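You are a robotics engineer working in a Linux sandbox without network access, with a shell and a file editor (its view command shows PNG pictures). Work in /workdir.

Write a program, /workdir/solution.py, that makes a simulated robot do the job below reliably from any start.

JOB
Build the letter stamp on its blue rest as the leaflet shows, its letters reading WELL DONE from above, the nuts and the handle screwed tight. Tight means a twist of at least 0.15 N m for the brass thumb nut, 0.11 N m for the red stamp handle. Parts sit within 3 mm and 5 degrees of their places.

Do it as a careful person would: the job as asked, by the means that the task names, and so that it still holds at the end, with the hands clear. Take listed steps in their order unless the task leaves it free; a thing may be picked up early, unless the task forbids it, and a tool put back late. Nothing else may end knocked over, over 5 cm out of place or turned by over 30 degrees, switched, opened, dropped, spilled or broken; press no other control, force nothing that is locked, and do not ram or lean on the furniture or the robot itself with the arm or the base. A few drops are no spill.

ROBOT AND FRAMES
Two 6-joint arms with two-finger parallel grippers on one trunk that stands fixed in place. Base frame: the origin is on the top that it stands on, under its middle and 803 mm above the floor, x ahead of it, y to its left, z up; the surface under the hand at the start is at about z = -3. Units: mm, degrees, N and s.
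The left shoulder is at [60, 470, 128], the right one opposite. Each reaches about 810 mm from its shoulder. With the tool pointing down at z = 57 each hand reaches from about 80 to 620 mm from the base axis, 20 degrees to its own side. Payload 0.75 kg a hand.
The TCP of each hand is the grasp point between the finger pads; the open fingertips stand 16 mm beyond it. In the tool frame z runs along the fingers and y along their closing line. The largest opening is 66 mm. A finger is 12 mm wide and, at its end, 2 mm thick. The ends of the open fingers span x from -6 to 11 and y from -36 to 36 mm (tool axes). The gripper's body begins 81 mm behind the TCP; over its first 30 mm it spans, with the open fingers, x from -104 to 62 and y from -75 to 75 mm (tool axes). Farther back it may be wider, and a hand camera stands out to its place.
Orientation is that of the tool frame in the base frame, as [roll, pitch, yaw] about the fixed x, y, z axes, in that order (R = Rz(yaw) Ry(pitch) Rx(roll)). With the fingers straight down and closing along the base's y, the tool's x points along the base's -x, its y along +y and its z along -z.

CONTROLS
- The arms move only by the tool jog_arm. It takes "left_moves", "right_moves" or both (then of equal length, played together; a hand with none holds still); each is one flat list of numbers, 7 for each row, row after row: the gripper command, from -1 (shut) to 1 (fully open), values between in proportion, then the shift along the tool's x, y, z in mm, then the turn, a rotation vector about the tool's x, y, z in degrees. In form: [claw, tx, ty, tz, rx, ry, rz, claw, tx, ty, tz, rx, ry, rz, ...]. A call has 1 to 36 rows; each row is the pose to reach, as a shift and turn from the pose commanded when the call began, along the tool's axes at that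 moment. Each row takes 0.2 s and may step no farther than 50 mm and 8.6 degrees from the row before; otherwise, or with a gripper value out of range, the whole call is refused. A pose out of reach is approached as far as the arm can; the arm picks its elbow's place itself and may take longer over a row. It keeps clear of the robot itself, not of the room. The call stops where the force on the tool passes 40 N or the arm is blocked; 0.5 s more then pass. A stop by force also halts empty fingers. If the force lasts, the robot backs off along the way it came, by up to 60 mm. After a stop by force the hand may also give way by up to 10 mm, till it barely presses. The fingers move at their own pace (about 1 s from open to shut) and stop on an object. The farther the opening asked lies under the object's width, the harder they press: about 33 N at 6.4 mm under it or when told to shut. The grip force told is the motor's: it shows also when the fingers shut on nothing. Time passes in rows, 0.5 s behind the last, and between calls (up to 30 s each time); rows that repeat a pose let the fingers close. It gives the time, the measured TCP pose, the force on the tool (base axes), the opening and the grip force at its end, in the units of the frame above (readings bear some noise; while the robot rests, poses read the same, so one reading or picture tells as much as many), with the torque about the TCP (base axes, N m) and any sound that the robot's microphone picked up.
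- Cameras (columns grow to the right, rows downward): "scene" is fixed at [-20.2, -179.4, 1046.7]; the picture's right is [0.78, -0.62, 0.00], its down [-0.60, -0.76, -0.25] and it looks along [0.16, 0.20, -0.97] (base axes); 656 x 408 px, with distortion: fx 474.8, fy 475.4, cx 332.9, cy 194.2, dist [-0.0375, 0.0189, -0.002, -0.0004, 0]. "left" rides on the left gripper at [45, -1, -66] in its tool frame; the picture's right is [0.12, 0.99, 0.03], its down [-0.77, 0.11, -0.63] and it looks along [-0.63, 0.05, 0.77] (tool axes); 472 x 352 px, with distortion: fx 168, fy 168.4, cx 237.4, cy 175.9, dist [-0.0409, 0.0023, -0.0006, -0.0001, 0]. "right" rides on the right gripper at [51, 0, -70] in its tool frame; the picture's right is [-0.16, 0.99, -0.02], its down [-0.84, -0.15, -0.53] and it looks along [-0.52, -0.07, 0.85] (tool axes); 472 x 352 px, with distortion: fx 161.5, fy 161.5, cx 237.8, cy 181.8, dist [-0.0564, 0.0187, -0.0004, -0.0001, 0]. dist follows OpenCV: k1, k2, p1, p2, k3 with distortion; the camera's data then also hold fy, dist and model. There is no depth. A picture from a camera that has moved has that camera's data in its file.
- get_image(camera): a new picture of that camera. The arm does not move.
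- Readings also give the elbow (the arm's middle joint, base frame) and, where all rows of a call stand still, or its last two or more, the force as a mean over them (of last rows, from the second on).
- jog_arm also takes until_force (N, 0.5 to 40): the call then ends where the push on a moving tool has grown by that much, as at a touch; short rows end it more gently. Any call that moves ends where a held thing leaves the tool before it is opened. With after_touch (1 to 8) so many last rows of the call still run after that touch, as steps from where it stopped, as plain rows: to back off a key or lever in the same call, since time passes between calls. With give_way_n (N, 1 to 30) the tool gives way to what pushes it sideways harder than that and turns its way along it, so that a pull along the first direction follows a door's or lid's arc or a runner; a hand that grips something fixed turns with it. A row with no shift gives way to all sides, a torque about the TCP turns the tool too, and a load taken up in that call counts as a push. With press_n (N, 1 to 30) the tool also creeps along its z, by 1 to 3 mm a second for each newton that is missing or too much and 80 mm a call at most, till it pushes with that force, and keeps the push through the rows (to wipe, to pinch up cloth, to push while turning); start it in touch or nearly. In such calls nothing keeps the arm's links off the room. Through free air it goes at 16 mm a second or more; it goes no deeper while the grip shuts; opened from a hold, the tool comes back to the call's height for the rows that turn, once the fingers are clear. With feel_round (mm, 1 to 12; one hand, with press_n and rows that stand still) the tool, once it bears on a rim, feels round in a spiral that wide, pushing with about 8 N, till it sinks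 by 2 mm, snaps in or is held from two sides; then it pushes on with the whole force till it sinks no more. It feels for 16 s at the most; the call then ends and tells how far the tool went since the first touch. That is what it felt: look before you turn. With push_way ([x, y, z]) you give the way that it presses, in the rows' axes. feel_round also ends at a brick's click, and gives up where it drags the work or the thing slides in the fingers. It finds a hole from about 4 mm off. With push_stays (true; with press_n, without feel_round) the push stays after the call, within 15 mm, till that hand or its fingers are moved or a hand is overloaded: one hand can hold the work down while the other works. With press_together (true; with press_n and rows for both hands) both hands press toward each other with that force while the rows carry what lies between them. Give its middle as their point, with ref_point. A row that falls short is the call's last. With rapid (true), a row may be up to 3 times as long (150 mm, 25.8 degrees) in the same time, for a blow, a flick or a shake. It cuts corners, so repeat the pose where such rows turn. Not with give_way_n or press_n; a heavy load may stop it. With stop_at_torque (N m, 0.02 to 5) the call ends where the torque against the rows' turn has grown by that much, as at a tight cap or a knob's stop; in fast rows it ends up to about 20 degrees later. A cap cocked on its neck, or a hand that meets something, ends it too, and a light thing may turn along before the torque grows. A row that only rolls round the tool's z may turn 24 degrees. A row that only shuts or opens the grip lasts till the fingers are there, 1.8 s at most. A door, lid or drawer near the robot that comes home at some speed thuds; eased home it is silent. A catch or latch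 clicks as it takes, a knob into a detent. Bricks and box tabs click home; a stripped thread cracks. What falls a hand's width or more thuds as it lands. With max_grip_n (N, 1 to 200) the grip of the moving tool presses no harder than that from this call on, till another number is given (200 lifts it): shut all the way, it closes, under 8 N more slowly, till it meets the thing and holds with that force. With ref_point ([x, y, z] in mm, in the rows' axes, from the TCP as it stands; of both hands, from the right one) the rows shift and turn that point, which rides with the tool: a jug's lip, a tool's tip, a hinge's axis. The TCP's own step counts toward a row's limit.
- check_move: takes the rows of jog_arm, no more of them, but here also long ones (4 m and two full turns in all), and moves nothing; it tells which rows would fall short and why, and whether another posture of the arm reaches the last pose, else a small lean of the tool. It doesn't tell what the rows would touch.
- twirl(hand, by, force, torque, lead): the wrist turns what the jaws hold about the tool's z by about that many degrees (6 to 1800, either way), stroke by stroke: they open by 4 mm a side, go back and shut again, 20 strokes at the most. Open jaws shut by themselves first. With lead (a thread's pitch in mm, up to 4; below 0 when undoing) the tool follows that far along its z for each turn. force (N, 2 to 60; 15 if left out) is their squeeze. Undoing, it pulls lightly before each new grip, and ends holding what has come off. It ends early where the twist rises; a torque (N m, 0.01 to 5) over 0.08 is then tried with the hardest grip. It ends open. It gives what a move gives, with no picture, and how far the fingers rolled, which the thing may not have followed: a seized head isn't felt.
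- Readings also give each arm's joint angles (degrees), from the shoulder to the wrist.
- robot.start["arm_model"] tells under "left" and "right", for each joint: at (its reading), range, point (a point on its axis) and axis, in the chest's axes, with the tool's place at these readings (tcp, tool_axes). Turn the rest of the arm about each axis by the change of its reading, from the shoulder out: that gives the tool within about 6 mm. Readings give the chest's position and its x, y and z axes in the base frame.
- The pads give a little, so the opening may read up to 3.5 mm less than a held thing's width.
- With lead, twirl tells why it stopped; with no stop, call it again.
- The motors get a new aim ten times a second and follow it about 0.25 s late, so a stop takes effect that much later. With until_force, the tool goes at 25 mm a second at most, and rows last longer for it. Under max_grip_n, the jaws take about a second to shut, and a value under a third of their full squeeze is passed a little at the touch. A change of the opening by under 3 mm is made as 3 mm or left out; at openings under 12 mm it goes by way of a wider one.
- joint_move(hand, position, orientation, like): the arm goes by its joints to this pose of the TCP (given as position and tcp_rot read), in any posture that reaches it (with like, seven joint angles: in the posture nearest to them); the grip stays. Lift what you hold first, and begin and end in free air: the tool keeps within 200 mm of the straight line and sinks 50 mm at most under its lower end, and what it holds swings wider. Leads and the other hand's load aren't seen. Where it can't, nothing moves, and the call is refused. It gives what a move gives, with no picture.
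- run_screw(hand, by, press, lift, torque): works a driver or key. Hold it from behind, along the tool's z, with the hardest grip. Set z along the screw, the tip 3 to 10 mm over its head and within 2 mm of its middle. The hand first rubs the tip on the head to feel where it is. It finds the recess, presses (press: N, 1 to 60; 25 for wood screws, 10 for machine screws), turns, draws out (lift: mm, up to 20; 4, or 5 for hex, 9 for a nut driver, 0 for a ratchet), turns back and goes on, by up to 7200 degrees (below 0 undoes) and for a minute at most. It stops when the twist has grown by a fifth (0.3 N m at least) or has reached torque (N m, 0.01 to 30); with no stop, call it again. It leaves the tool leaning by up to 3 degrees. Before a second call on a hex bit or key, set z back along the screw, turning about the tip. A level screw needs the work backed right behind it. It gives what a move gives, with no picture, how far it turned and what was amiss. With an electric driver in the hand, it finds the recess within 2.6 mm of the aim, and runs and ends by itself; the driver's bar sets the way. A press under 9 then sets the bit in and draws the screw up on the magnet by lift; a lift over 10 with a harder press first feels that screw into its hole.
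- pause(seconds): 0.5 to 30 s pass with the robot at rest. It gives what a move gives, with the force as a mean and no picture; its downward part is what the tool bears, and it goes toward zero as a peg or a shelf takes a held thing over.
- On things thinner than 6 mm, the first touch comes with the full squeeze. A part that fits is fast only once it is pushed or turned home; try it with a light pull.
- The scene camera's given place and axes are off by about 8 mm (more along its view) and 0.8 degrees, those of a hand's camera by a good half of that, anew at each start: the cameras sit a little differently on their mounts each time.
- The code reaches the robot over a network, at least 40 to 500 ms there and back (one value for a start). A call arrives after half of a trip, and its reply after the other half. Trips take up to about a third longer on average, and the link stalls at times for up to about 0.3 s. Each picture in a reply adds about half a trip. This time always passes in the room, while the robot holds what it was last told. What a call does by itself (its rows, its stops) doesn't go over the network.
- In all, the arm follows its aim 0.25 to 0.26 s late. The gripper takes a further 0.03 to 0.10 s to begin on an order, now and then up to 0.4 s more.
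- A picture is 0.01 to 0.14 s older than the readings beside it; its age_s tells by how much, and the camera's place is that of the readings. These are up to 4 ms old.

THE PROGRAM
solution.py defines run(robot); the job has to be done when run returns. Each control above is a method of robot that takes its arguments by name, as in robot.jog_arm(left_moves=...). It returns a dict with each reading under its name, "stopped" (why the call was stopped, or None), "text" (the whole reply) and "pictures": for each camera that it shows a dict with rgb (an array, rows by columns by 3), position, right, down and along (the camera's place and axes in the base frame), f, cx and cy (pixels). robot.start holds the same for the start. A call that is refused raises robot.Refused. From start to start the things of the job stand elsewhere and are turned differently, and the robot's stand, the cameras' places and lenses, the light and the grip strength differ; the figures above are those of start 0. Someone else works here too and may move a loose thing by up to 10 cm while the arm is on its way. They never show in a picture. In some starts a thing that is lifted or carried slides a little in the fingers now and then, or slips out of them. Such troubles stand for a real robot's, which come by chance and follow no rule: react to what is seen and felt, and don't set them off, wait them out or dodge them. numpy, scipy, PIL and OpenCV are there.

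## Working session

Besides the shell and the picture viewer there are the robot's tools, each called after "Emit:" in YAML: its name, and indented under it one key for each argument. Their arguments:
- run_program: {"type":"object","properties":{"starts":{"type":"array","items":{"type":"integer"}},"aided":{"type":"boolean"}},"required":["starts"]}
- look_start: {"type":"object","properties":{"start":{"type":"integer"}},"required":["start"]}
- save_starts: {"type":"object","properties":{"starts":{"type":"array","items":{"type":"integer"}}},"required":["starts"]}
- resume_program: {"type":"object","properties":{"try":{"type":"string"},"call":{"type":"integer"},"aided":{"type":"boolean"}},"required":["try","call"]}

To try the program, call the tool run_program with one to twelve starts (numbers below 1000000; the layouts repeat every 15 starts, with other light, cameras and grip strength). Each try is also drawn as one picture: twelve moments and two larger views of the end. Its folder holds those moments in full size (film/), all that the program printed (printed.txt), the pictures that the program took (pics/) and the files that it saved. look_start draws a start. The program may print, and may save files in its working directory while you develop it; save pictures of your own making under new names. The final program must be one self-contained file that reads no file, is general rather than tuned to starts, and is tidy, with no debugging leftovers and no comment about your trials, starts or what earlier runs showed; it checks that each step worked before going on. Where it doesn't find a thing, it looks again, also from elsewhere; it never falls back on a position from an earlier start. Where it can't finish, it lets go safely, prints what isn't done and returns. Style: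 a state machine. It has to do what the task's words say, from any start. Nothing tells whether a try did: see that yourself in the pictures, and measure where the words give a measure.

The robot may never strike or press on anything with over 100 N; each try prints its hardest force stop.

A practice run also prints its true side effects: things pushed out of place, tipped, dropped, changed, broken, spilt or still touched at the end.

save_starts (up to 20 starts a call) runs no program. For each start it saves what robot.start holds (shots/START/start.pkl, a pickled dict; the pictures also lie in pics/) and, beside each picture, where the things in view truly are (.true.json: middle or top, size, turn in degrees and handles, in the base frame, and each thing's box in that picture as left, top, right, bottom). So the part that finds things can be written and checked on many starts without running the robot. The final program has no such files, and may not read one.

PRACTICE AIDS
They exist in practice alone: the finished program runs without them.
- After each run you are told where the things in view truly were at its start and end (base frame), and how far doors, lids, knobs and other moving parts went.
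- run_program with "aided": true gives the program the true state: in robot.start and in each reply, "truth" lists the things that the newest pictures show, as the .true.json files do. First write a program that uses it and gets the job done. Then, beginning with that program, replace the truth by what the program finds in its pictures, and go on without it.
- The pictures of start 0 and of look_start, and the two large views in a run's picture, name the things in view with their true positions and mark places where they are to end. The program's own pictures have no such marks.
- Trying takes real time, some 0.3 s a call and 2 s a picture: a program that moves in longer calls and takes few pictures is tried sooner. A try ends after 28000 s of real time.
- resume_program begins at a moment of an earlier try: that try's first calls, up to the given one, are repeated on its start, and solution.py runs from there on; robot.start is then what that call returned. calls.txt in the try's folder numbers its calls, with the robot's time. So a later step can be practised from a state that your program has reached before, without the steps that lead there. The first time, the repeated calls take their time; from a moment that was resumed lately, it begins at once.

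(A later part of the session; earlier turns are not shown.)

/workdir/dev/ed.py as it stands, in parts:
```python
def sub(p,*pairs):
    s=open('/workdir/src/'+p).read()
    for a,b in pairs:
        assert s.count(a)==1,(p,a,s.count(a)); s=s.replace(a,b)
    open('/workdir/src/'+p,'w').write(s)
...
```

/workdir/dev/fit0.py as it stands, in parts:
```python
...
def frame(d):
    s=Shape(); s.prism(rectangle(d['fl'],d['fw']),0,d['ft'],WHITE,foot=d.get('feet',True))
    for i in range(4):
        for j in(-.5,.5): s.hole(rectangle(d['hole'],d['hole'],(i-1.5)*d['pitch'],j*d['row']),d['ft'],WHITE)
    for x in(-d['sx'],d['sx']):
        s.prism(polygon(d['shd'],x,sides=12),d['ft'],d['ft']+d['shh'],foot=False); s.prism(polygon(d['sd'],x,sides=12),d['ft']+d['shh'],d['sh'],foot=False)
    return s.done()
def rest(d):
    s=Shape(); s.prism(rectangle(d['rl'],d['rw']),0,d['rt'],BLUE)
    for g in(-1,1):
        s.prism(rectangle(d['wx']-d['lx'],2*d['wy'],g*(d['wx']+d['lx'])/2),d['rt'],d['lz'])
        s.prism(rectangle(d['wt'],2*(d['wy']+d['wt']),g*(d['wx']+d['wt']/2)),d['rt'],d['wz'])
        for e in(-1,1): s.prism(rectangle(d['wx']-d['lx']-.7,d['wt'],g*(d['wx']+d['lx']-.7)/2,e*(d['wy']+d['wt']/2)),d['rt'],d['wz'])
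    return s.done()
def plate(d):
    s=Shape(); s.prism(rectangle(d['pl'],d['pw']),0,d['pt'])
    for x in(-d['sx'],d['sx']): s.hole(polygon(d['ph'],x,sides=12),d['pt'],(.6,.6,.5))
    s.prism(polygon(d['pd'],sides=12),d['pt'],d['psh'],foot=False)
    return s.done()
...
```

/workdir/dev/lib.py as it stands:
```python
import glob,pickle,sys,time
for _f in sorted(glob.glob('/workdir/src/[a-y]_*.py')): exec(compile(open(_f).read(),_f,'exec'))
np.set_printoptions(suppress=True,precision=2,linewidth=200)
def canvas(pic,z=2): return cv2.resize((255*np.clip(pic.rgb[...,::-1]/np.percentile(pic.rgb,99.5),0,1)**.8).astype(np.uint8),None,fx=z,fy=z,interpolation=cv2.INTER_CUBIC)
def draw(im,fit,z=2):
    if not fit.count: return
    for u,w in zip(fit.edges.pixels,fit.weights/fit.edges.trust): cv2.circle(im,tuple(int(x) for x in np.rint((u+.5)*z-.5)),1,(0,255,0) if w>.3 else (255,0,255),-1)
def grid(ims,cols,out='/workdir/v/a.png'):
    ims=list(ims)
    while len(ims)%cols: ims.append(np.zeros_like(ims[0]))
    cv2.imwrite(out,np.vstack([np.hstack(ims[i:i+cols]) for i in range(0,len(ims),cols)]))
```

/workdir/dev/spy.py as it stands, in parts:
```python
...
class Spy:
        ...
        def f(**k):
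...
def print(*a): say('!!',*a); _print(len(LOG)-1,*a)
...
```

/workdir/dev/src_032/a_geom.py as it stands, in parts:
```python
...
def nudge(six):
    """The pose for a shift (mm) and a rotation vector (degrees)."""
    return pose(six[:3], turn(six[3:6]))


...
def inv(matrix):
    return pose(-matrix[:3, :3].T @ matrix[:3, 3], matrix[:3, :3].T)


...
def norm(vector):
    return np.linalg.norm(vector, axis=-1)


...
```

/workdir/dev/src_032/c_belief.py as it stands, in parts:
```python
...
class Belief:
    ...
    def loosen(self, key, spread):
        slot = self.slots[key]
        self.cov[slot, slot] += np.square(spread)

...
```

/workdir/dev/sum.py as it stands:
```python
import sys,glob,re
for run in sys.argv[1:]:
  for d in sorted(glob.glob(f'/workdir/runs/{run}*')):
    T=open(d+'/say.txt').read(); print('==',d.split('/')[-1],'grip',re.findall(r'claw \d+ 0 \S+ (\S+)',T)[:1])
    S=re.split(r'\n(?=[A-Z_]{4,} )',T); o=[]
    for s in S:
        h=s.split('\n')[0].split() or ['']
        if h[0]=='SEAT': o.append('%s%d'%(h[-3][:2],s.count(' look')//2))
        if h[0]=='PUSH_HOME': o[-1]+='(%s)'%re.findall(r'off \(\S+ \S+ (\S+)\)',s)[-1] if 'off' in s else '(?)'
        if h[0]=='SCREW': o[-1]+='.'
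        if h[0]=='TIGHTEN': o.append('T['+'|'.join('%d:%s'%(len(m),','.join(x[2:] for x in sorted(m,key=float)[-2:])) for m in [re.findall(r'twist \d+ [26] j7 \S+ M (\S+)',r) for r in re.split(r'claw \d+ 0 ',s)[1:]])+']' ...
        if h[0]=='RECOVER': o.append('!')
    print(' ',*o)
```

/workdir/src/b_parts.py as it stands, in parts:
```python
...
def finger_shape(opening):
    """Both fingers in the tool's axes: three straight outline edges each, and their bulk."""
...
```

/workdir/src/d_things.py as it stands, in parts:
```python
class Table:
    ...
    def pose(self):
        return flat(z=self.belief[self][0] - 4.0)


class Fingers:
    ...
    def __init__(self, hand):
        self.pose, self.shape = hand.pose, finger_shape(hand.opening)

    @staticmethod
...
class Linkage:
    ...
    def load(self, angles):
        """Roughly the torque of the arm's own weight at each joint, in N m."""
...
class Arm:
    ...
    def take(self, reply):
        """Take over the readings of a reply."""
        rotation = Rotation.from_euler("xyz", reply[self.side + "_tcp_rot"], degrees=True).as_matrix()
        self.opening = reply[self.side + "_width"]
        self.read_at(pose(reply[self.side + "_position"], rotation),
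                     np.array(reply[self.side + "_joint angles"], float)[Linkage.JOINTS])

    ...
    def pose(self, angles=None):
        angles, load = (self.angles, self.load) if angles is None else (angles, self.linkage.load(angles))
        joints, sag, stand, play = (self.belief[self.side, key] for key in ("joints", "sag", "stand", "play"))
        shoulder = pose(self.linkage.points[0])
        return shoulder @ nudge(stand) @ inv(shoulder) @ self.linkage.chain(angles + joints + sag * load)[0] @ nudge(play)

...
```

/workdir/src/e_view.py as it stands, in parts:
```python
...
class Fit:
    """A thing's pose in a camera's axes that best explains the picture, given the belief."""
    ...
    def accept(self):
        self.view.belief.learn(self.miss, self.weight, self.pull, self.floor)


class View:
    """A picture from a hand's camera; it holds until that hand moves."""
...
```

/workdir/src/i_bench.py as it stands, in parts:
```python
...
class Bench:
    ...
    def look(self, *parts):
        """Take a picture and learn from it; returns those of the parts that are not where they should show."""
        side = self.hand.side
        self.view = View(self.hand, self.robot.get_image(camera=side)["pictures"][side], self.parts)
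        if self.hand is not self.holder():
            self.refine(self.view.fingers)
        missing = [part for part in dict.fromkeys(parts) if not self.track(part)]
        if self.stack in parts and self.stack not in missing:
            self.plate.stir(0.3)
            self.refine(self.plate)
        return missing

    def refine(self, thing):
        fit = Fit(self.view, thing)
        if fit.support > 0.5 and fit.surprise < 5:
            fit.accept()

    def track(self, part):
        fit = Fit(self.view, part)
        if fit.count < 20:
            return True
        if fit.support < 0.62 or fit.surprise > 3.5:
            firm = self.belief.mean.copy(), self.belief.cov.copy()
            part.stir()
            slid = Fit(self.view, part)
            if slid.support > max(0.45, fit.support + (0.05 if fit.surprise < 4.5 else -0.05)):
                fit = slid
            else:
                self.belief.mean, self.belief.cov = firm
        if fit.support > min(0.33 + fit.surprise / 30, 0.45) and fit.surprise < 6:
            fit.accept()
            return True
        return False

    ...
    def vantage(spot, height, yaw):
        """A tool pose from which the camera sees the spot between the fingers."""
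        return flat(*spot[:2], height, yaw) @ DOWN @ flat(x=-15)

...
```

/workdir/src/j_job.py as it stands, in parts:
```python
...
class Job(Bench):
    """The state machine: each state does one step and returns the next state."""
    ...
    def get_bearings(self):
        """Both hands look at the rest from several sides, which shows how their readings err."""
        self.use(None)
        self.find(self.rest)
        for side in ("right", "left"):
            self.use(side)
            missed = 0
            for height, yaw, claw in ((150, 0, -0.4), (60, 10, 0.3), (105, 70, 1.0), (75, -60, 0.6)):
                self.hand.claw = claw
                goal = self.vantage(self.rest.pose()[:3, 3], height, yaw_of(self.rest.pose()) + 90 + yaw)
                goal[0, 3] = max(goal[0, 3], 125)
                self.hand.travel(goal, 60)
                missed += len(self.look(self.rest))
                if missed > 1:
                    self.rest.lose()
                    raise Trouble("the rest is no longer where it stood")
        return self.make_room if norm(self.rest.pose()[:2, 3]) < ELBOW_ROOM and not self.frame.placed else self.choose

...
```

View /workdir/v/a.png

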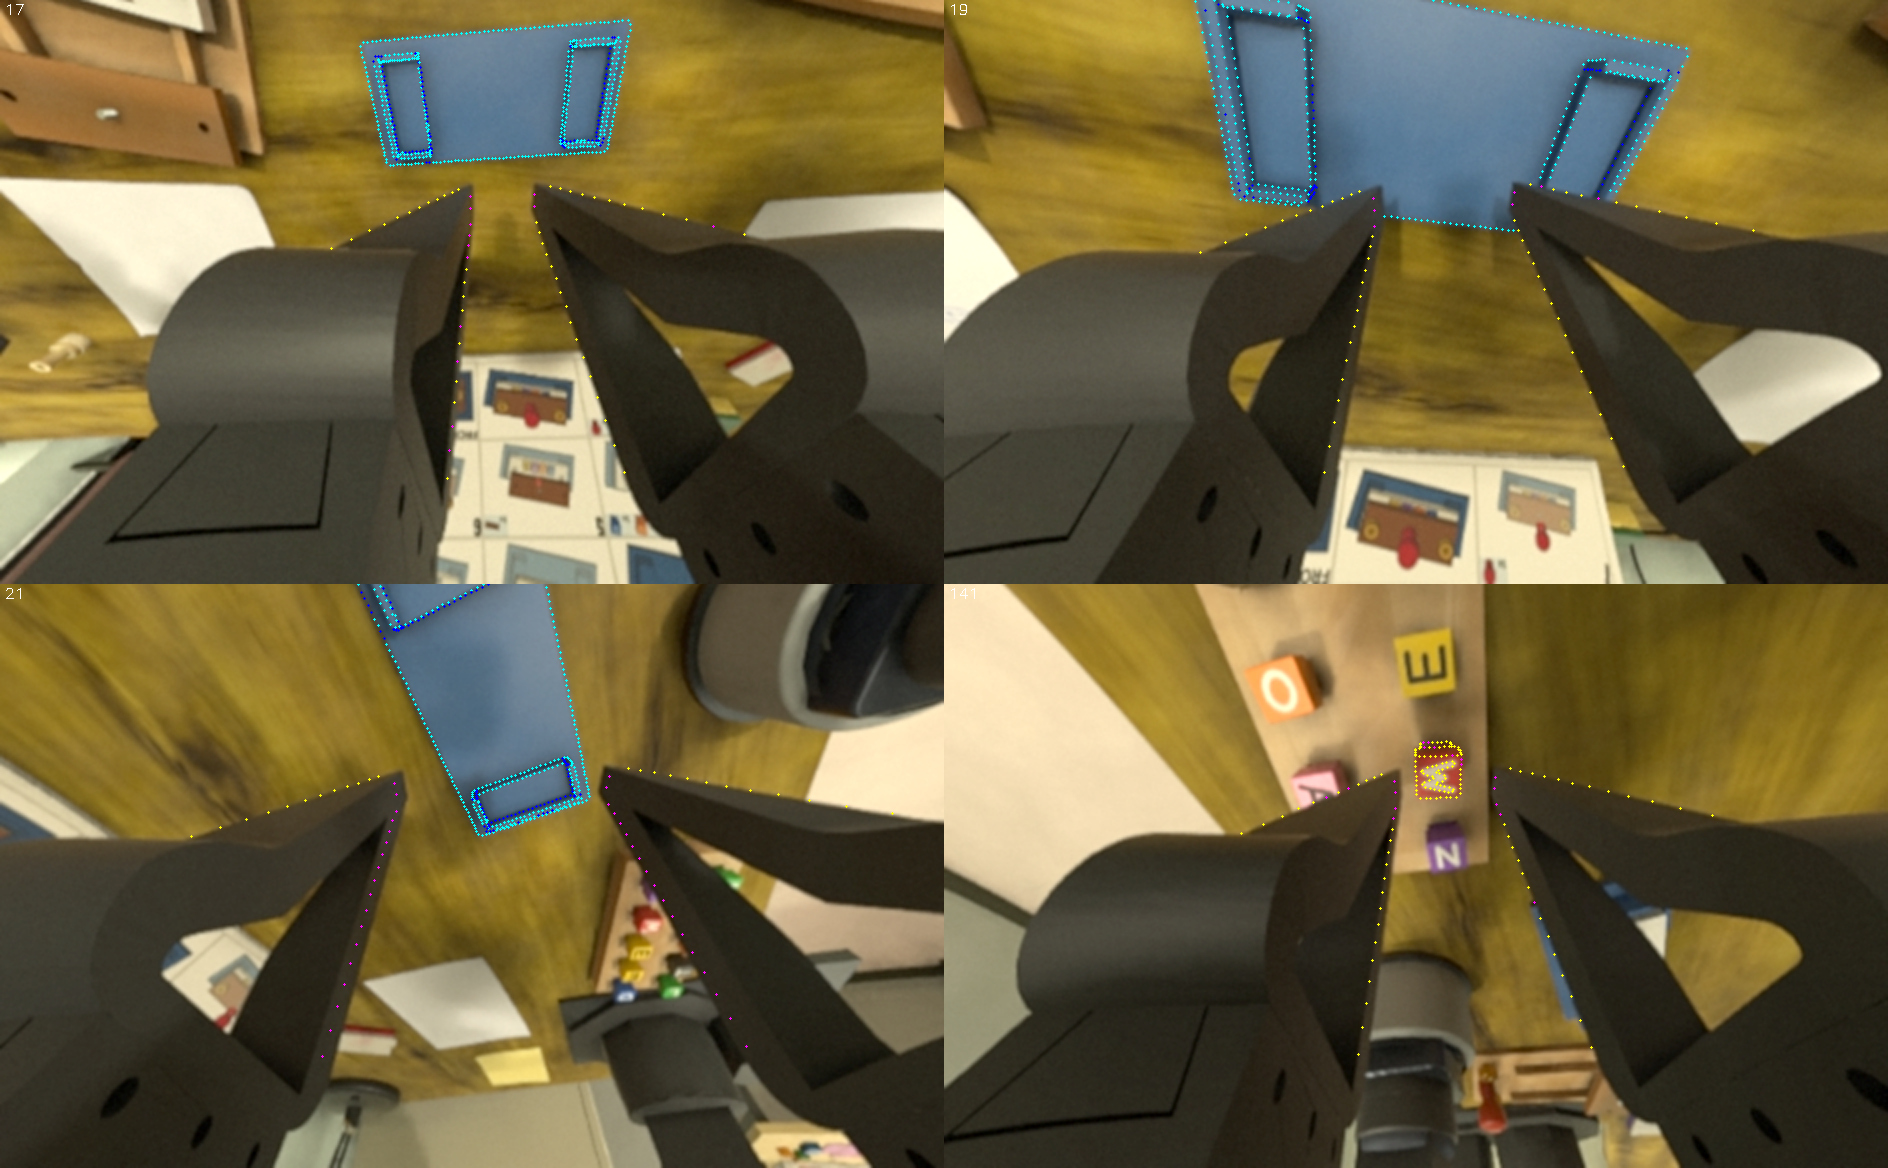

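```bash
cd /workdir; export OMP_NUM_THREADS=1; ls shots | wc -l; ls runs/*/trace.pkl | tr '\n' ' '; cat > dev/fg.py <<'E'
exec(open('/workdir/dev/rec.py').read())
for d in sorted(glob.glob('/workdir/runs/0[23]*/log.pkl')):
    L=pickle.load(open(d,'rb'))
    if len(L)<24 or L[1][0]=='skip': continue
    class R: start=L[0][2]
    for side in('right','left'):
        I=[i for i in range(len(L)) if L[i][0]=='get_image' and L[i][1]['camera']==side][:1]
        for i in I:
            j=Job(R()); h=j.hands[side]; h.take([x[2] for x in L[:i] if x[0]!='get_image'][-1]); p=L[i][2]['pictures'][side]
            v=View(h,dict(p,rgb=cv2.imdecode(p['rgb'],1)),j.parts); F=[Fit(v,v.fingers) for _ in range(10)]
            b=max(F,key=lambda f:f.support); b.accept()
            print(d.split('/')[-2],side[0],i,' '.join('%.0f'%(100*f.support) for f in F),'sur %.1f'%b.surprise,j.belief[side,'mount'].round(1))
E
python dev/fg.py 2>&1 | tail -50
```

```text
20
runs/024_start20/trace.pkl runs/024_start21/trace.pkl runs/024_start22/trace.pkl runs/027_start23/trace.pkl runs/032_start29/trace.pkl runs/032_start34/trace.pkl runs/032_start38/trace.pkl runs/035_start44/trace.pkl runs/035_start49/trace.pkl runs/036_start49/trace.pkl runs/037_start49/trace.pkl runs/038_start49/trace.pkl runs/039_start51/trace.pkl runs/039_start53/trace.pkl runs/039_start56/trace.pkl 021_start14 r 4 89 89 89 89 89 89 89 89 89 89 sur 1.8 [ 2.9 -1.4 -8.2  0.1 -0.1 -0.4]
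021_start14 l 19 97 97 97 97 97 97 97 97 97 97 sur 2.1 [ 0.5 -4.7  4.2  0.4  0.2  0. ]
024_start20 r 4 95 95 95 95 95 95 95 95 95 95 sur 0.8 [ 0.9 -0.6  3.5  0.1  0.1  0.1]
024_start20 l 17 93 93 93 93 93 93 93 93 93 93 sur 1.9 [-1.8  4.4  1.1 -0.1  0.4  0.1]
024_start21 r 4 94 94 94 94 94 94 94 94 94 94 sur 1.8 [-4.2  2.   5.1  0.1 -0.1 -0.1]
024_start21 l 21 92 92 92 92 92 92 92 92 92 92 sur 2.1 [2.2 2.4 1.1 0.1 0.5 0.5]
024_start22 r 4 96 96 96 96 96 96 96 96 96 96 sur 2.5 [-5.1  3.9  0.1 -0.2 -0.1 -0.4]
024_start22 l 21 88 88 88 88 88 88 88 88 88 88 sur 2.2 [ 2.8 -1.8  7.8  0.3  0.4 -0.4]
025_start23 r 4 96 96 96 96 96 96 96 96 96 96 sur 1.0 [ 1.  -1.4 -3.  -0.2  0.2  0. ]
025_start23 l 27 84 84 84 84 84 84 84 84 84 84 sur 1.9 [ -1.3   2.8 -11.1   0.1   0.2  -0.3]
025_start24 r 4 98 98 98 98 98 98 98 98 98 98 sur 1.6 [ 0.5  4.  -2.7  0.2  0.2  0.1]
025_start24 l 17 92 92 92 92 92 92 92 92 92 92 sur 1.8 [3.5 2.1 0.5 0.4 0.2 0.1]
025_start25 r 4 91 91 91 91 91 91 91 91 91 91 sur 1.8 [-3.  -1.7  7.1 -0.3 -0.2  0.3]
025_start25 l 23 86 86 86 86 86 86 86 86 86 86 sur 1.4 [-0.4 -3.6 -0.8  0.1  0.2  0.1]
025_start26 r 4 96 96 96 96 96 96 96 96 96 96 sur 2.0 [-2.1  4.3  0.4  0.2 -0.4  0.1]
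025_start26 l 21 90 90 90 90 90 90 90 90 90 90 sur 1.7 [-0.2 -3.6  3.9  0.4 -0.  -0.2]
027_start23 r 4 96 96 96 96 96 96 96 96 96 96 sur 1.0 [ 1.  -1.4 -3.  -0.2  0.2  0. ]
027_start23 l 21 87 87 87 87 87 87 87 87 87 87 sur 1.9 [ -1.2   2.7 -10.8   0.1   0.2  -0.3]
032_start29 r 4 95 95 95 95 95 95 95 95 95 95 sur 2.5 [-6.5  1.6  6.1  0.  -0.2  0.3]
032_start29 l 19 95 95 95 95 95 95 95 95 95 95 sur 0.8 [ 0.7 -0.3 -2.4 -0.   0.1  0.2]
032_start34 r 4 96 96 96 96 96 96 96 96 96 96 sur 1.5 [-3.3  0.8  6.5  0.1  0.  -0.1]
032_start34 l 25 88 88 88 88 88 88 88 88 88 88 sur 2.2 [-0.8  5.8  1.8 -0.1  0.3  0.2]
032_start38 r 4 89 89 89 89 89 89 89 89 89 89 sur 1.1 [-0.5 -1.2 -7.   0.2  0.  -0.1]
032_start38 l 23 86 86 86 86 86 86 86 86 86 86 sur 2.3 [-1.7  3.8 13.2 -0.   0.3 -0.1]
035_start44 r 4 96 96 96 96 96 96 96 96 96 96 sur 1.9 [ 5.1 -0.7  1.1  0.2  0.1 -0.1]
035_start44 l 21 95 95 95 95 95 95 95 95 95 95 sur 1.5 [-0.4 -1.9  4.3  0.2  0.4  0.1]
035_start49 r 4 92 91 91 92 91 91 92 92 92 91 sur 2.2 [ 1.8  2.8 12.4  0.2  0.3 -0.1]
035_start49 l 17 81 79 81 80 80 81 80 81 81 81 sur 1.3 [-1.2 -0.6  8.7  0.   0.1  0.1]
039_start51 r 4 98 98 98 98 98 98 98 98 98 98 sur 1.8 [  1.9   0.2 -10.8  -0.2  -0.4  -0. ]
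039_start51 l 17 88 88 88 88 88 88 88 88 88 88 sur 1.7 [-1.3  3.1 -8.9 -0.2  0.2  0.1]
039_start53 r 4 98 98 98 98 98 98 98 98 98 98 sur 1.0 [ 0.1  0.8 -7.1 -0.1  0.  -0.1]
039_start53 l 17 75 75 75 75 75 75 75 75 75 75 sur 1.3 [-0.2 -0.4  0.1 -0.3  0.4  0.2]
039_start56 r 4 89 89 89 89 89 89 89 89 89 89 sur 2.0 [-0.2 -2.3 -1.5 -0.  -0.7 -0.1]
039_start56 l 17 74 75 73 89 75 76 75 89 75 89 sur 1.6 [-3.1  3.6  2.5  0.1  0.  -0. ]
```

```bash
cd /workdir; export OMP_NUM_THREADS=1; for r in 035_start44 035_start49 039_start51 039_start53; do echo $r $(grep -o "fi:[0-9/.]*" runs/$r/say.txt | head -14 | tr '\n' ' '); done; cat > dev/fg.py <<'E'
exec(open('/workdir/dev/rec.py').read())
import os; exec(os.environ.get('X',''))
for d in sorted(glob.glob('/workdir/runs/0[23]*/log.pkl')):
    L=pickle.load(open(d,'rb'))
    if len(L)<24 or L[1][0]=='skip': continue
    class R: start=L[0][2]
    j=Job(R()); firm=j.belief.mean.copy(),j.belief.cov.copy()
    for side in('right','left'):
        prev=lambda i:[x[2] for x in L[:i] if x[0]!='get_image'][-1]
        I=[i for i in range(len(L)) if L[i][0]=='get_image' and L[i][1]['camera']==side and prev(i)[side+'_width']>64][:14]; M=[];S=[]
        for i in I:
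            j.belief.mean,j.belief.cov=firm[0].copy(),firm[1].copy()
            h=j.hands[side]; h.take(prev(i)); p=L[i][2]['pictures'][side]
            v=View(h,dict(p,rgb=cv2.imdecode(p['rgb'],1)),j.parts); b=Fit(v,v.fingers)
            b.accept(); M.append(inv(h.mount@nudge(j.belief[side,'mount']))[:3,3]); S.append(b.support)
        e=norm(M-np.median(M,0))
        print(d.split('/')[-2][-2:],side[0],' '.join('%.0f/%.1f'%(100*s,x) for s,x in zip(S,e)))
E
python dev/fg.py 2>&1 | tail -50
```

```text
035_start44
035_start49
039_start51
039_start53
14 r 89/0.1 96/0.1 94/0.1 94/0.1 96/0.1 95/0.1 97/0.0 96/0.0 97/0.1 97/0.1 96/0.0 97/0.0 96/0.0 97/0.0
14 l 94/0.1 98/0.2 98/0.1 96/0.0 98/0.0 97/0.0 97/0.0 98/0.1 91/0.1 96/0.0 95/0.0 97/0.0 93/0.0 96/0.1
20 r 95/0.0 89/0.1 93/0.0 83/0.1 78/0.0 81/0.0 75/0.1 73/0.6 93/0.1 88/0.1 80/0.1 90/0.0 86/0.0 97/0.1
20 l 94/0.0 96/0.0 85/0.1 94/0.0 94/0.1 80/0.1 75/1.0 97/0.0 94/0.0 96/0.0 95/0.0 95/0.0 95/0.0 91/0.0
21 r 94/0.1 96/0.0 85/0.0 87/0.0 90/0.0 90/0.1 90/0.0 88/0.0 97/0.0 97/0.0 88/0.0 65/0.1 83/0.1 85/0.0
21 l 94/0.1 93/0.0 91/0.1 92/0.1 80/0.1 91/0.0 91/0.0 92/0.0 83/0.0 82/0.0 92/0.1 90/0.0 95/0.0 94/0.1
22 r 96/0.1 94/0.1 93/0.1 97/0.1 91/0.0 88/0.1 76/0.1 83/0.1 92/0.0 86/0.0 97/0.1 83/0.1 74/0.1 84/0.1
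22 l 92/0.0 79/0.0 95/0.0 91/0.0 94/0.0 95/0.0 96/0.0 97/0.0 96/0.0 95/0.0 97/0.0 90/0.1 92/0.1 88/0.0
23 r 96/0.1 95/0.1 89/0.2 89/0.1 92/0.2 87/0.1 94/0.2 94/0.1 94/0.1 79/0.1 87/0.1 96/0.1 90/0.1 81/0.2
23 l 92/0.1 95/0.0 95/0.0 86/0.0 86/0.1 86/0.1 96/0.0 89/0.0 95/0.0 93/0.0 96/0.0 82/0.1 90/0.0 86/0.0
24 r 98/0.1 98/0.1 94/0.0 98/0.1 81/0.0 86/0.0 98/0.1 79/0.0 95/0.1 80/0.5 86/0.0 89/0.0 84/0.0 80/0.0
24 l 89/0.0 94/0.0 94/0.0 76/0.2 96/0.1 85/0.0 86/0.1 84/0.0 94/0.1 77/0.1 96/0.0 88/0.0 94/0.0 95/0.0
25 r 91/0.1 95/0.2 78/0.1 94/0.1 96/0.2 93/0.0 96/0.1 71/0.0 90/0.0 93/0.0 80/0.0 79/0.1 52/0.6 72/0.1
25 l 93/0.0 95/0.0 94/0.1 97/0.0 94/0.0 95/0.0 95/0.0 80/0.0 96/0.0 94/0.0 94/0.0 95/0.0 95/0.1 91/0.0
26 r 96/0.1 96/0.1 88/0.1 95/0.1 92/0.1 97/0.0 83/0.0 90/0.0 93/0.0 84/0.0 85/0.1 78/0.2 85/0.0 89/0.0
26 l 90/0.0 97/0.0 97/0.0 93/0.0 94/0.0 74/0.1 95/0.0 81/0.1 95/0.0 95/0.1 96/0.0 94/0.0 94/0.1 90/0.0
23 r 96/0.2 96/0.2 89/0.3 90/0.2 93/0.0 85/0.0 92/0.0 85/0.0 95/0.0 86/0.0 94/0.0 80/0.0 81/0.1 79/0.1
23 l 89/0.0 94/0.1 80/0.2 84/0.0 90/0.0 87/0.1 88/0.0 91/0.0 84/0.0 84/0.1 71/0.1 81/0.0 74/0.1 85/0.1
29 r 95/0.2 98/0.2 98/0.2 95/0.2 96/0.1 98/0.1 95/0.0 95/0.0 97/0.0 98/0.0 96/0.1 96/0.0 95/0.1 74/0.0
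29 l 94/0.2 98/0.1 96/0.2 97/0.0 98/0.0 98/0.0 88/0.0 98/0.0 97/0.0 98/0.0 93/0.0 98/0.0 89/0.0 97/0.1
34 r 96/0.2 92/0.1 93/0.1 98/0.2 90/0.2 90/0.1 91/0.1 84/0.1 87/0.1 83/0.0 82/0.1 97/0.0 97/0.0 97/0.0
34 l 84/0.0 94/0.1 93/0.1 89/0.0 89/0.0 93/0.1 77/0.3 93/0.3 80/0.2 88/0.3 92/0.0 82/0.0 94/0.2 93/0.2
38 r 89/0.1 91/0.1 81/0.2 90/0.1 89/0.2 90/0.1 74/0.0 85/0.0 76/0.1 92/0.0 71/0.0 57/0.1 76/0.0 85/0.0
38 l 88/0.2 92/0.2 81/0.2 81/0.3 93/0.1 80/0.1 84/0.0 92/0.0 95/0.0 94/0.0 93/0.1 89/0.1 92/0.0 73/0.1
44 r 96/0.1 96/0.1 94/0.2 95/0.1 88/0.1 94/0.1 95/0.1 91/0.0 92/0.0 95/0.0 96/0.0 95/0.0 94/0.0 97/0.0
44 l 95/0.1 95/0.0 97/0.0 96/0.2 88/0.2 97/0.1 97/0.0 97/0.1 87/0.1 97/0.2 87/0.2 95/0.1 93/0.1 97/0.1
49 r 92/0.0 98/0.0 91/0.0 84/0.1 90/0.0 87/0.1 70/1.4 98/0.0 94/0.0 85/0.0 75/1.7 73/1.5 67/1.0 71/1.3
49 l 88/0.2 85/0.2 69/0.2 92/0.3 72/0.3 87/0.0 70/0.0 85/0.1 74/0.1 89/0.1 85/0.1 86/0.1 67/0.2 80/0.1
51 r 98/0.0 96/0.0 93/0.0 93/0.0 89/0.1 94/0.0 83/0.1 98/0.0 98/0.0 94/0.0 93/0.1 84/0.1 89/0.0 84/0.1
51 l 93/0.0 94/0.0 93/0.0 95/0.0 92/0.0 95/0.2 95/0.2 95/0.2 86/0.2 90/0.2 95/0.0 89/0.1 95/0.0 94/0.1
53 r 98/0.1 93/0.1 96/0.1 86/0.0 91/0.0 86/0.0 94/0.1 87/0.0 66/0.1 83/0.0 91/0.1 85/0.1 81/0.0 87/0.1
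53 l 83/0.1 87/0.1 72/0.2 91/0.1 78/0.1 83/0.1 70/0.2 75/0.1 72/0.1 93/0.2 92/0.2 82/0.1 70/0.2 82/0.2
56 r 89/0.0 91/0.1 87/0.1 82/0.1 74/0.1 80/0.0 72/0.0 91/0.1 80/0.1 93/0.0 82/0.0 82/0.0 72/0.1 72/0.2
56 l 92/0.0 69/0.2 84/0.1 82/0.0 85/0.0 94/0.0 96/0.0 94/0.0 95/0.0 89/0.1 89/0.1 89/0.0 85/0.3 85/0.1
```

```bash
cd /workdir; export OMP_NUM_THREADS=1; cat > /tmp/e.py <<'E'
exec(open('/workdir/dev/ed.py').read())
sub('d_things.py',('''        self.pose, self.shape = hand.pose, finger_shape(hand.opening)
''','''        self.hand, self.pose, self.shape = hand, hand.pose, finger_shape(hand.opening)

    def stir(self):
        """An earlier look may have misled about how the camera sits on the hand."""
        self.hand.belief.loosen((self.hand.side, "mount"), (2.0, 2.0, 4.0, 0.3, 0.3, 0.3))
'''))
sub('i_bench.py',('self.refine(self.view.fingers)','self.track(self.view.fingers, convincing=0.75)'),
('''            self.plate.stir(0.3)
            self.refine(self.plate)
        return missing

    def refine(self, thing):
        fit = Fit(self.view, thing)
        if fit.support > 0.5 and fit.surprise < 5:
            fit.accept()

    def track(self, part):
''','''            self.plate.stir(0.3)
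            fit = Fit(self.view, self.plate)
            if fit.support > 0.5 and fit.surprise < 5:
                fit.accept()
        return missing

    def track(self, part, convincing=0.45):
        """Learn from the part's edges in the view, allowing for a slide; tells whether it is there or out of sight."""
'''),('max(0.45, fit.support','max(convincing, fit.support'))
sub('j_job.py',('''            missed = 0
            for height, yaw, claw in ((150, 0, -0.4), (60, 10, 0.3), (105, 70, 1.0), (75, -60, 0.6)):
                self.hand.claw = claw
                goal = self.vantage(self.rest.pose()[:3, 3], height,''','''            missed, self.hand.claw = 0, 1.0
            for height, yaw in ((150, 0), (60, 10), (105, 70), (75, -60)):
                goal = self.vantage(self.rest.pose()[:3, 3], height + 50 * self.frame.placed,'''))
E
python /tmp/e.py; python dev/ev.py 039_start56; cut -c1-150 runs/039_start56/ev.txt | grep -v "go_over" | head -32; python dev/h1.py 039_start56 nut 30 6 4 46 50 62 90
```

```text
56 re 0.73/2.2/2 fr 0.83/1.3/0 le 0.77/1.5/0 nu 0.65/1.5/0 | fr 0.8/1.8 le 0.7/1.7 onrest 0.8/1.4 s=0.975
8 get_bearings re:408/0.67/0.6 s=0.986
10 get_bearings re:360/0.60/1.2 re:377/0.59/1.1 s=0.979
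12 get_bearings re:298/0.66/1.6 s=0.981
14 get_bearings re:249/0.67/1.0 s=0.980
17 get_bearings re:341/0.78/1.6 s=0.981
19 get_bearings re:373/0.56/6.1 re:379/0.55/5.1 s=0.975
21 get_bearings re:365/0.72/9.4 re:362/0.72/7.4 MISSING rest s=0.974
23 get_bearings re:329/0.80/9.8 re:348/0.48/6.9 MISSING rest s=0.974
93 examine<find nu:56/0.65/1.5 s=0.975
99 close_on<gra fr:270/0.79/1.5 s=0.975
102 close_on<gra fr:267/0.70/1.6 s=0.975
106 watch<carry fr:254/0.79/1.7 re:156/0.68/3.1 s=0.976
114 examine<find re:343/0.72/3.9 re:337/0.72/2.8 s=0.979
118 watch<carry fr:254/0.80/1.0 re:187/0.64/2.6 s=0.979
121 watch<touch fr:254/0.76/0.3 re:76/0.56/4.9 re:73/0.59/3.8 off [-3.8 -1.3 12. ] true [-2.1 -0.8] s=0.978
124 watch<height fr:254/0.77/3.5 re:89/0.72/2.7 off [1.2 0.8 4.3] true [2.1 0.8] s=0.978
126 watch<touch fr:254/0.76/2.3 re:70/0.41/0.8 re:77/0.38/2.6 off [ 0.9  0.2 11.5] true [1.1 0.9] s=0.978
129 watch<height fr:254/0.78/1.5 re:100/0.72/2.6 off [ 0.2 -0.4  1.8] true [0. 0.] s=0.978
131 watch<height fr:252/0.79/0.9 re:121/0.66/2.1 off [-0.5 -0.4 -0.3] true [0. 0.] s=0.978
134 release<new re:208/0.66/2.2 fr:275/0.87/0.9 off [ 0.3 -0.3  0.1] true [0. 0.] fr 0.5 s=0.978
141 close_on<gra W:102/0.80/1.8 s=0.979
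144 close_on<gra W:116/0.71/1.9 s=0.979
148 watch<carry W:85/0.79/2.6 re:233/0.77/2.4 fr:175/0.85/3.2 off [-5.1  4.2 50.4] true [-5.6  4.9] fr 0.5 s=0.977
150 watch<touch W:87/0.79/1.1 re:207/0.76/3.6 re:206/0.77/2.5 fr:182/0.85/2.7 off [ 1.1  0.1 20. ] true [0.9 0.2] fr 0.6 s=0.976
154 watch<height W:87/0.74/1.6 re:214/0.78/2.7 fr:189/0.81/0.9 off [0.3 0.2 9.1] true [0.9 0.2] fr 0.7 s=0.975
156 watch<height W:76/0.78/1.7 re:209/0.77/1.0 fr:196/0.82/1.2 off [0.2 0.2 4.7] true [0.9 0.2] fr 0.7 s=0.975
158 watch<height W:80/0.74/1.6 re:210/0.76/1.1 fr:191/0.83/0.4 off [0.3 0.2 4.8] true [0.9 0.2] fr 0.6 s=0.975
160 watch<height W:79/0.74/1.8 re:207/0.78/1.4 fr:192/0.82/1.2 off [0.3 0.2 4.7] true [0.9 0.2] fr 0.7 s=0.975
163 watch<carry W:90/0.78/1.1 re:208/0.75/1.8 fr:187/0.88/3.9 fr:185/0.88/1.7 off [ 3.  -1.  47.6] true [ 2.6 -1.5] fr 1.4 s=0.976
165 watch<touch W:94/0.76/1.4 re:200/0.79/1.8 fr:187/0.89/2.9 off [ 0.8  0.4 18.5] true [ 0.6 -0.3] fr 1.3 s=0.975
170 watch<height W:84/0.77/1.8 re:212/0.74/1.3 fr:183/0.86/0.9 off [ 5.4  1.7 13.6] true [3.8 1.4] fr 1.1 s=0.975
172 watch<touch W:90/0.75/1.1 re:212/0.76/1.8 fr:184/0.88/0.7 off [ 1.8  0.2 20.1] true [ 1.6 -0.4] fr 1.0 s=0.975
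```

View /workdir/v/a.png

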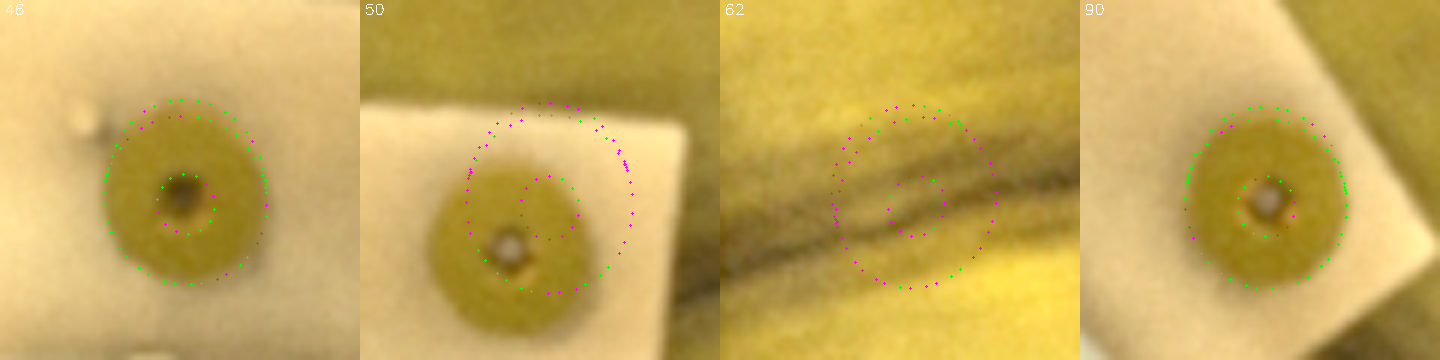

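```bash
cd /workdir; export OMP_NUM_THREADS=1; python - <<'E'
import pickle
L=pickle.load(open('runs/039_start56/log.pkl','rb'))
print([(i,t['centre'][2]) for i in (150,154,156,158,160,177,181,216,218,220,244,246,248) if L[i][0]=='get_image' for t in L[i][2]['truth'] if t['name'].startswith('red letter')])
E
sed -n '/look 154/,/look 160/p' runs/039_start56/say.txt | grep " go "; tail -12 runs/039_start56/ev.txt | cut -c1-150;  python dev/sum.py 039 | cut -c1-420; for n in 305 407 451; do grep -B9 -A9 "# $n " runs/039_start51/say.txt | cut -c1-170; echo; done;  grep -B9 -A9 "# 492 " runs/039_start53/say.txt | cut -c1-170
```

```text
[(150, 37.0), (154, 26.0), (156, 22.0), (158, 22.0), (160, 22.0), (177, 22.0), (181, 22.0), (216, 18.0), (218, 18.0), (220, 18.0), (244, 18.0), (246, 18.0), (248, 18.0)]
  go 155 l (169 16 43) err (-0.1 0.5 8.3) 0.3 F (-0 6 18) j7 -8
  go 157 l (169 16 43) err (-0.3 0.8 9.6) 0.4 F (-2 8 19) j7 -9
  go 159 l (169 16 43) err (-0.4 1.3 11.0) 0.3 F (-2 8 21) j7 -9
218 watch<height W:72/0.82/1.0 re:194/0.75/1.1 fr:179/0.83/1.5 off [0.2 0.4 0.9] true [ 0.6 -0.3] fr 0.7 s=0.975
220 watch<height W:72/0.84/0.8 re:195/0.75/0.9 fr:177/0.84/0.6 off [0.2 0.4 1. ] true [0.9 0.2] fr 0.7 s=0.975
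223 watch<carry W:86/0.75/0.9 re:231/0.77/2.0 fr:183/0.84/2.1 off [ 2.6  1.6 44.9] true [3.1 2. ] fr 0.8 s=0.975
225 watch<touch W:84/0.77/1.5 re:203/0.79/1.2 fr:183/0.91/1.0 off [ 1.5  0.9 16.6] true [2.  1.1] fr 0.7 s=0.975
230 watch<height W:80/0.72/0.3 re:203/0.79/0.5 fr:180/0.88/0.9 off [ 1.7  1.4 13. ] true [2.1 2.1] fr 0.7 s=0.975
232 watch<touch W:84/0.74/1.3 re:210/0.75/2.2 fr:173/0.88/1.9 off [ 2.6  1.1 17.5] true [3. 1.] fr 0.7 s=0.975
235 watch<height W:81/0.72/0.5 re:200/0.79/1.0 fr:183/0.86/0.8 off [ 1.8  0.9 12.9] true [2.  1.1] fr 0.6 s=0.975
237 watch<touch W:84/0.79/1.2 re:207/0.77/1.5 fr:183/0.89/1.6 off [ 1.9  0.5 15.6] true [2.  1.1] fr 0.7 s=0.975
242 watch<height W:74/0.77/3.1 re:201/0.75/1.5 fr:191/0.83/0.6 off [ 0.2 -0.4  4.6] true [0.9 0.2] fr 0.6 s=0.975
244 watch<height W:72/0.85/1.0 re:199/0.75/1.2 fr:184/0.81/1.3 off [ 0.2 -0.1  1. ] true [0.9 0.2] fr 0.5 s=0.975
246 watch<height W:72/0.85/1.0 re:198/0.75/1.0 fr:183/0.81/1.0 off [ 0.2 -0.1  0.9] true [0.9 0.2] fr 0.6 s=0.975
248 watch<height W:72/0.85/0.9 re:205/0.74/2.1 fr:183/0.83/0.7 off [0.2 0.1 1. ] true [-0.1  0.3] fr 0.9 s=0.975
== 039_start51 grip ['23.8']
  fr1(-0.5) W1(1.3) E1(0.5) L1(1.1) L1(0.8) D1(0.5) O1(2.3) N1(1.5) E1(2.7) pl1(0.8) ! nu1...... T[11:14,15] !. T[12:18,21|10:26,29] !. T[12:25,26|2:18,31] nu1..... T[12:21,25|12:25,26|8:26,28] T[12:23,27|12:27,28|12:24,27] ha1... T[4:21,22] !
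== 039_start53 grip ['23.9']
  fr1(0.0) W1(1.7) E1(0.9) L10(0.5) L1(0.4) D1(1.4) O1(1.0) N1(0.3) E1(0.3) pl1(0.5) nu1........ T[8:19,21] !. T[12:22,23|12:28,31] nu1....... T[12:20,23|12:24,27|9:27,27] T[10:27,28] ha1.. T[12:06,08]. T[4:23,23] ! ! !
== 039_start56 grip ['25.3']
  ! fr2(-0.2) W1(8.0) ! W2(6.7) ! W2(6.0) ! W3(5.9)
GRASP nut t=644 s=0.977
  grip yaw 105 lean 0 cramped 0
  go 300 r (27 -214 48) err (0.2 0.3 0.4) 0.2 F (-0 -0 2) j7 -4
 look 301 nu:66/0.75/2.3
  go 302 r (26 -214 22) err (-0.8 0.4 0.5) 0.3 F (-0 0 2) j7 -4
 look 303 nu:65/0.81/1.3
  claw 304 0 21.1 24.4
CARRY nut t=657 s=0.977
  is_fast False
   # 305 {'stopped': 'stopped in row 6 (right hand): the held thing left the tool; the commanded pose '}
!! nut: stopped in row 6 (right hand): the held thing left the tool; the commanded pose is now the measured one
RECOVER nut t=659 s=0.977
  claw 306 37 37.0 0.1
  go 307 r (26 -215 107) err (-0.6 -1.1 -1.1) 0.5 F (-0 1 -2) j7 -5
SNAP 307
FIND nut
  go 308 r (36 -204 130) err (-1.7 1.2 0.2) 0.1 F (-1 -2 -1) j7 49
 look 309 | guess 0.71@27,-216 0.13@62,-300 0.12@153,-296
  go 310 r (37 -205 96) err (-0.6 -0.2 0.7) 0.4 F (-1 0 1) j7 49

  twist 398 6 j7 -140.5 M 0.13 lag 1.2 w 20.7 F (2 0 0) (1.6 0.7 20.4)
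  twist 399 6 j7 -134.6 M 0.14 lag 1.3 w 20.7 F (1 3 2) (2.1 0.9 20.4)
  twist 400 6 j7 -128.8 M 0.13 lag 1.5 w 20.7 F (1 0 1) (2.3 1.2 20.2)
  twist 401 6 j7 -122.6 M 0.11 lag 1.3 w 20.7 F (0 -0 2) (2.9 1.2 20.3)
  twist 402 6 j7 -115.9 M 0.05 lag 0.5 w 20.0 F (1 1 1) (4.3 0.8 20.4)
  twist 403 6 j7 -110.0 M 0.02 lag 0.3 w 17.8 F (2 1 -0) (7.7 1.1 20.3)
  twist 404 6 j7 -105.0 M 0.15 lag 1.1 w 17.4 F (1 2 0) (8.8 0.8 20.2)
  twist 405 6 j7 -98.6 M 0.02 lag 0.3 w 13.4 F (1 -0 2) (12.0 -0.5 20.4)
  twist 406 6 j7 -93.0 M 0.08 lag 0.7 w 12.1 F (0 -0 3) (12.7 -0.5 20.8)
   # 407 {'stopped': 'stopped in row 2 (right hand): the held thing left the tool; the commanded pose '}
!! nut: stopped in row 2 (right hand): the held thing left the tool; the commanded pose is now the measured one
RECOVER nut t=872 s=0.977
  claw 408 37 37.0 0.1
  go 409 r (211 27 104) err (-0.3 -0.3 -3.6) 0.4 F (0 1 -2) j7 -87
SNAP 409
SCREW nut t=877 s=0.977
  claw 410 37 37.0 0.0
  go 411 r (195 25 76) err (0.3 -0.9 1.2) 0.3 F (0 2 2) j7 -157
 look 412 re:172/0.73/1.6 st:139/0.63/3.4 nu:70/0.85/1.1 pl:135/0.69/4.3 off (0.2 0.1 0.2) fz (-0.1 -0.2 -0.3)

  twist 442 6 j7 -146.3 M 0.24 lag 1.7 w 21.3 F (0 1 -0) (-1.5 -2.4 18.0)
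  twist 443 6 j7 -139.9 M 0.16 lag 1.4 w 21.6 F (-1 -2 -0) (-2.5 -2.5 17.9)
  twist 444 6 j7 -133.6 M 0.12 lag 1.2 w 21.3 F (-1 -3 0) (-3.6 -2.7 18.2)
  twist 445 6 j7 -126.7 M 0.07 lag 0.4 w 21.1 F (1 2 1) (-4.2 -2.3 18.3)
  twist 446 6 j7 -121.0 M 0.16 lag 0.8 w 20.7 F (0 -1 -0) (-5.3 -2.2 18.3)
  twist 447 6 j7 -115.9 M 0.26 lag 1.9 w 20.7 F (1 4 0) (-6.0 -1.9 18.3)
  twist 448 6 j7 -109.8 M 0.21 lag 1.9 w 20.9 F (2 4 0) (-7.2 -1.5 18.3)
  twist 449 6 j7 -103.3 M 0.23 lag 1.6 w 21.1 F (2 2 -0) (-8.4 -0.7 18.5)
  twist 450 6 j7 -96.1 M 0.07 lag 1.0 w 17.8 F (-1 2 -0) (-13.6 0.6 18.6)
   # 451 {'stopped': 'stopped in row 2 (right hand): the held thing left the tool; the commanded pose '}
!! nut: stopped in row 2 (right hand): the held thing left the tool; the commanded pose is now the measured one
RECOVER nut t=942 s=0.977
  claw 452 37 37.0 0.1
  go 453 r (176 31 105) err (-0.0 -0.0 -2.6) 0.4 F (0 1 -2) j7 -89
SNAP 453
SCREW nut t=947 s=0.977
  claw 454 37 37.0 0.1
  go 455 r (195 25 75) err (0.6 -0.4 0.6) 0.4 F (1 0 1) j7 -157
 look 456 re:165/0.73/1.3 st:135/0.62/1.3 nu:68/0.86/0.8 pl:123/0.68/2.5 off (0.1 0.1 0.2) fz (-0.0 -0.1 -0.3)

  claw 483 0 20.8 24.4
  twist 484 6 j7 -148.7 M 0.07 lag 0.5 w 20.5 F (2 2 0) (-0.9 -1.5 20.4)
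  twist 485 6 j7 -143.4 M 0.12 lag 1.2 w 20.2 F (0 0 -0) (-0.4 -1.2 20.4)
  twist 486 6 j7 -137.9 M 0.13 lag 1.6 w 20.5 F (1 2 1) (-0.5 -0.9 20.6)
  twist 487 6 j7 -131.9 M 0.19 lag 1.6 w 20.5 F (1 2 1) (-0.1 -0.8 20.7)
  twist 488 6 j7 -126.1 M 0.18 lag 1.8 w 20.5 F (1 0 2) (0.2 -0.6 20.7)
  twist 489 6 j7 -120.1 M 0.19 lag 1.7 w 20.8 F (0 1 -0) (1.0 -0.4 20.7)
  twist 490 6 j7 -114.0 M 0.21 lag 1.4 w 21.0 F (0 -2 0) (2.0 -0.7 20.7)
  twist 491 6 j7 -107.0 M -0.02 lag -0.5 w 6.0 F (4 5 0) (12.0 -1.0 21.1)
   # 492 {'stopped': 'stopped in row 1 (right hand): the held thing left the tool; the commanded pose '}
!! nut: stopped in row 1 (right hand): the held thing left the tool; the commanded pose is now the measured one
RECOVER nut t=884 s=0.961
  claw 493 37 37.0 0.1
  go 494 r (184 68 104) err (0.2 -0.6 -3.7) 0.4 F (-0 2 -2) j7 -107
SNAP 494
SCREW nut t=889 s=0.961
  claw 495 37 37.0 0.1
  go 496 r (167 67 75) err (-0.4 -0.6 0.9) 0.2 F (0 1 2) j7 -154
 look 497 re:183/0.72/2.4 st:76/0.55/1.8 st:76/0.55/1.4 nu:66/0.84/1.4 pl:46/0.61/2.7 off (0.2 -0.0 0.1) fz (0.0 -0.1 -0.1)
```

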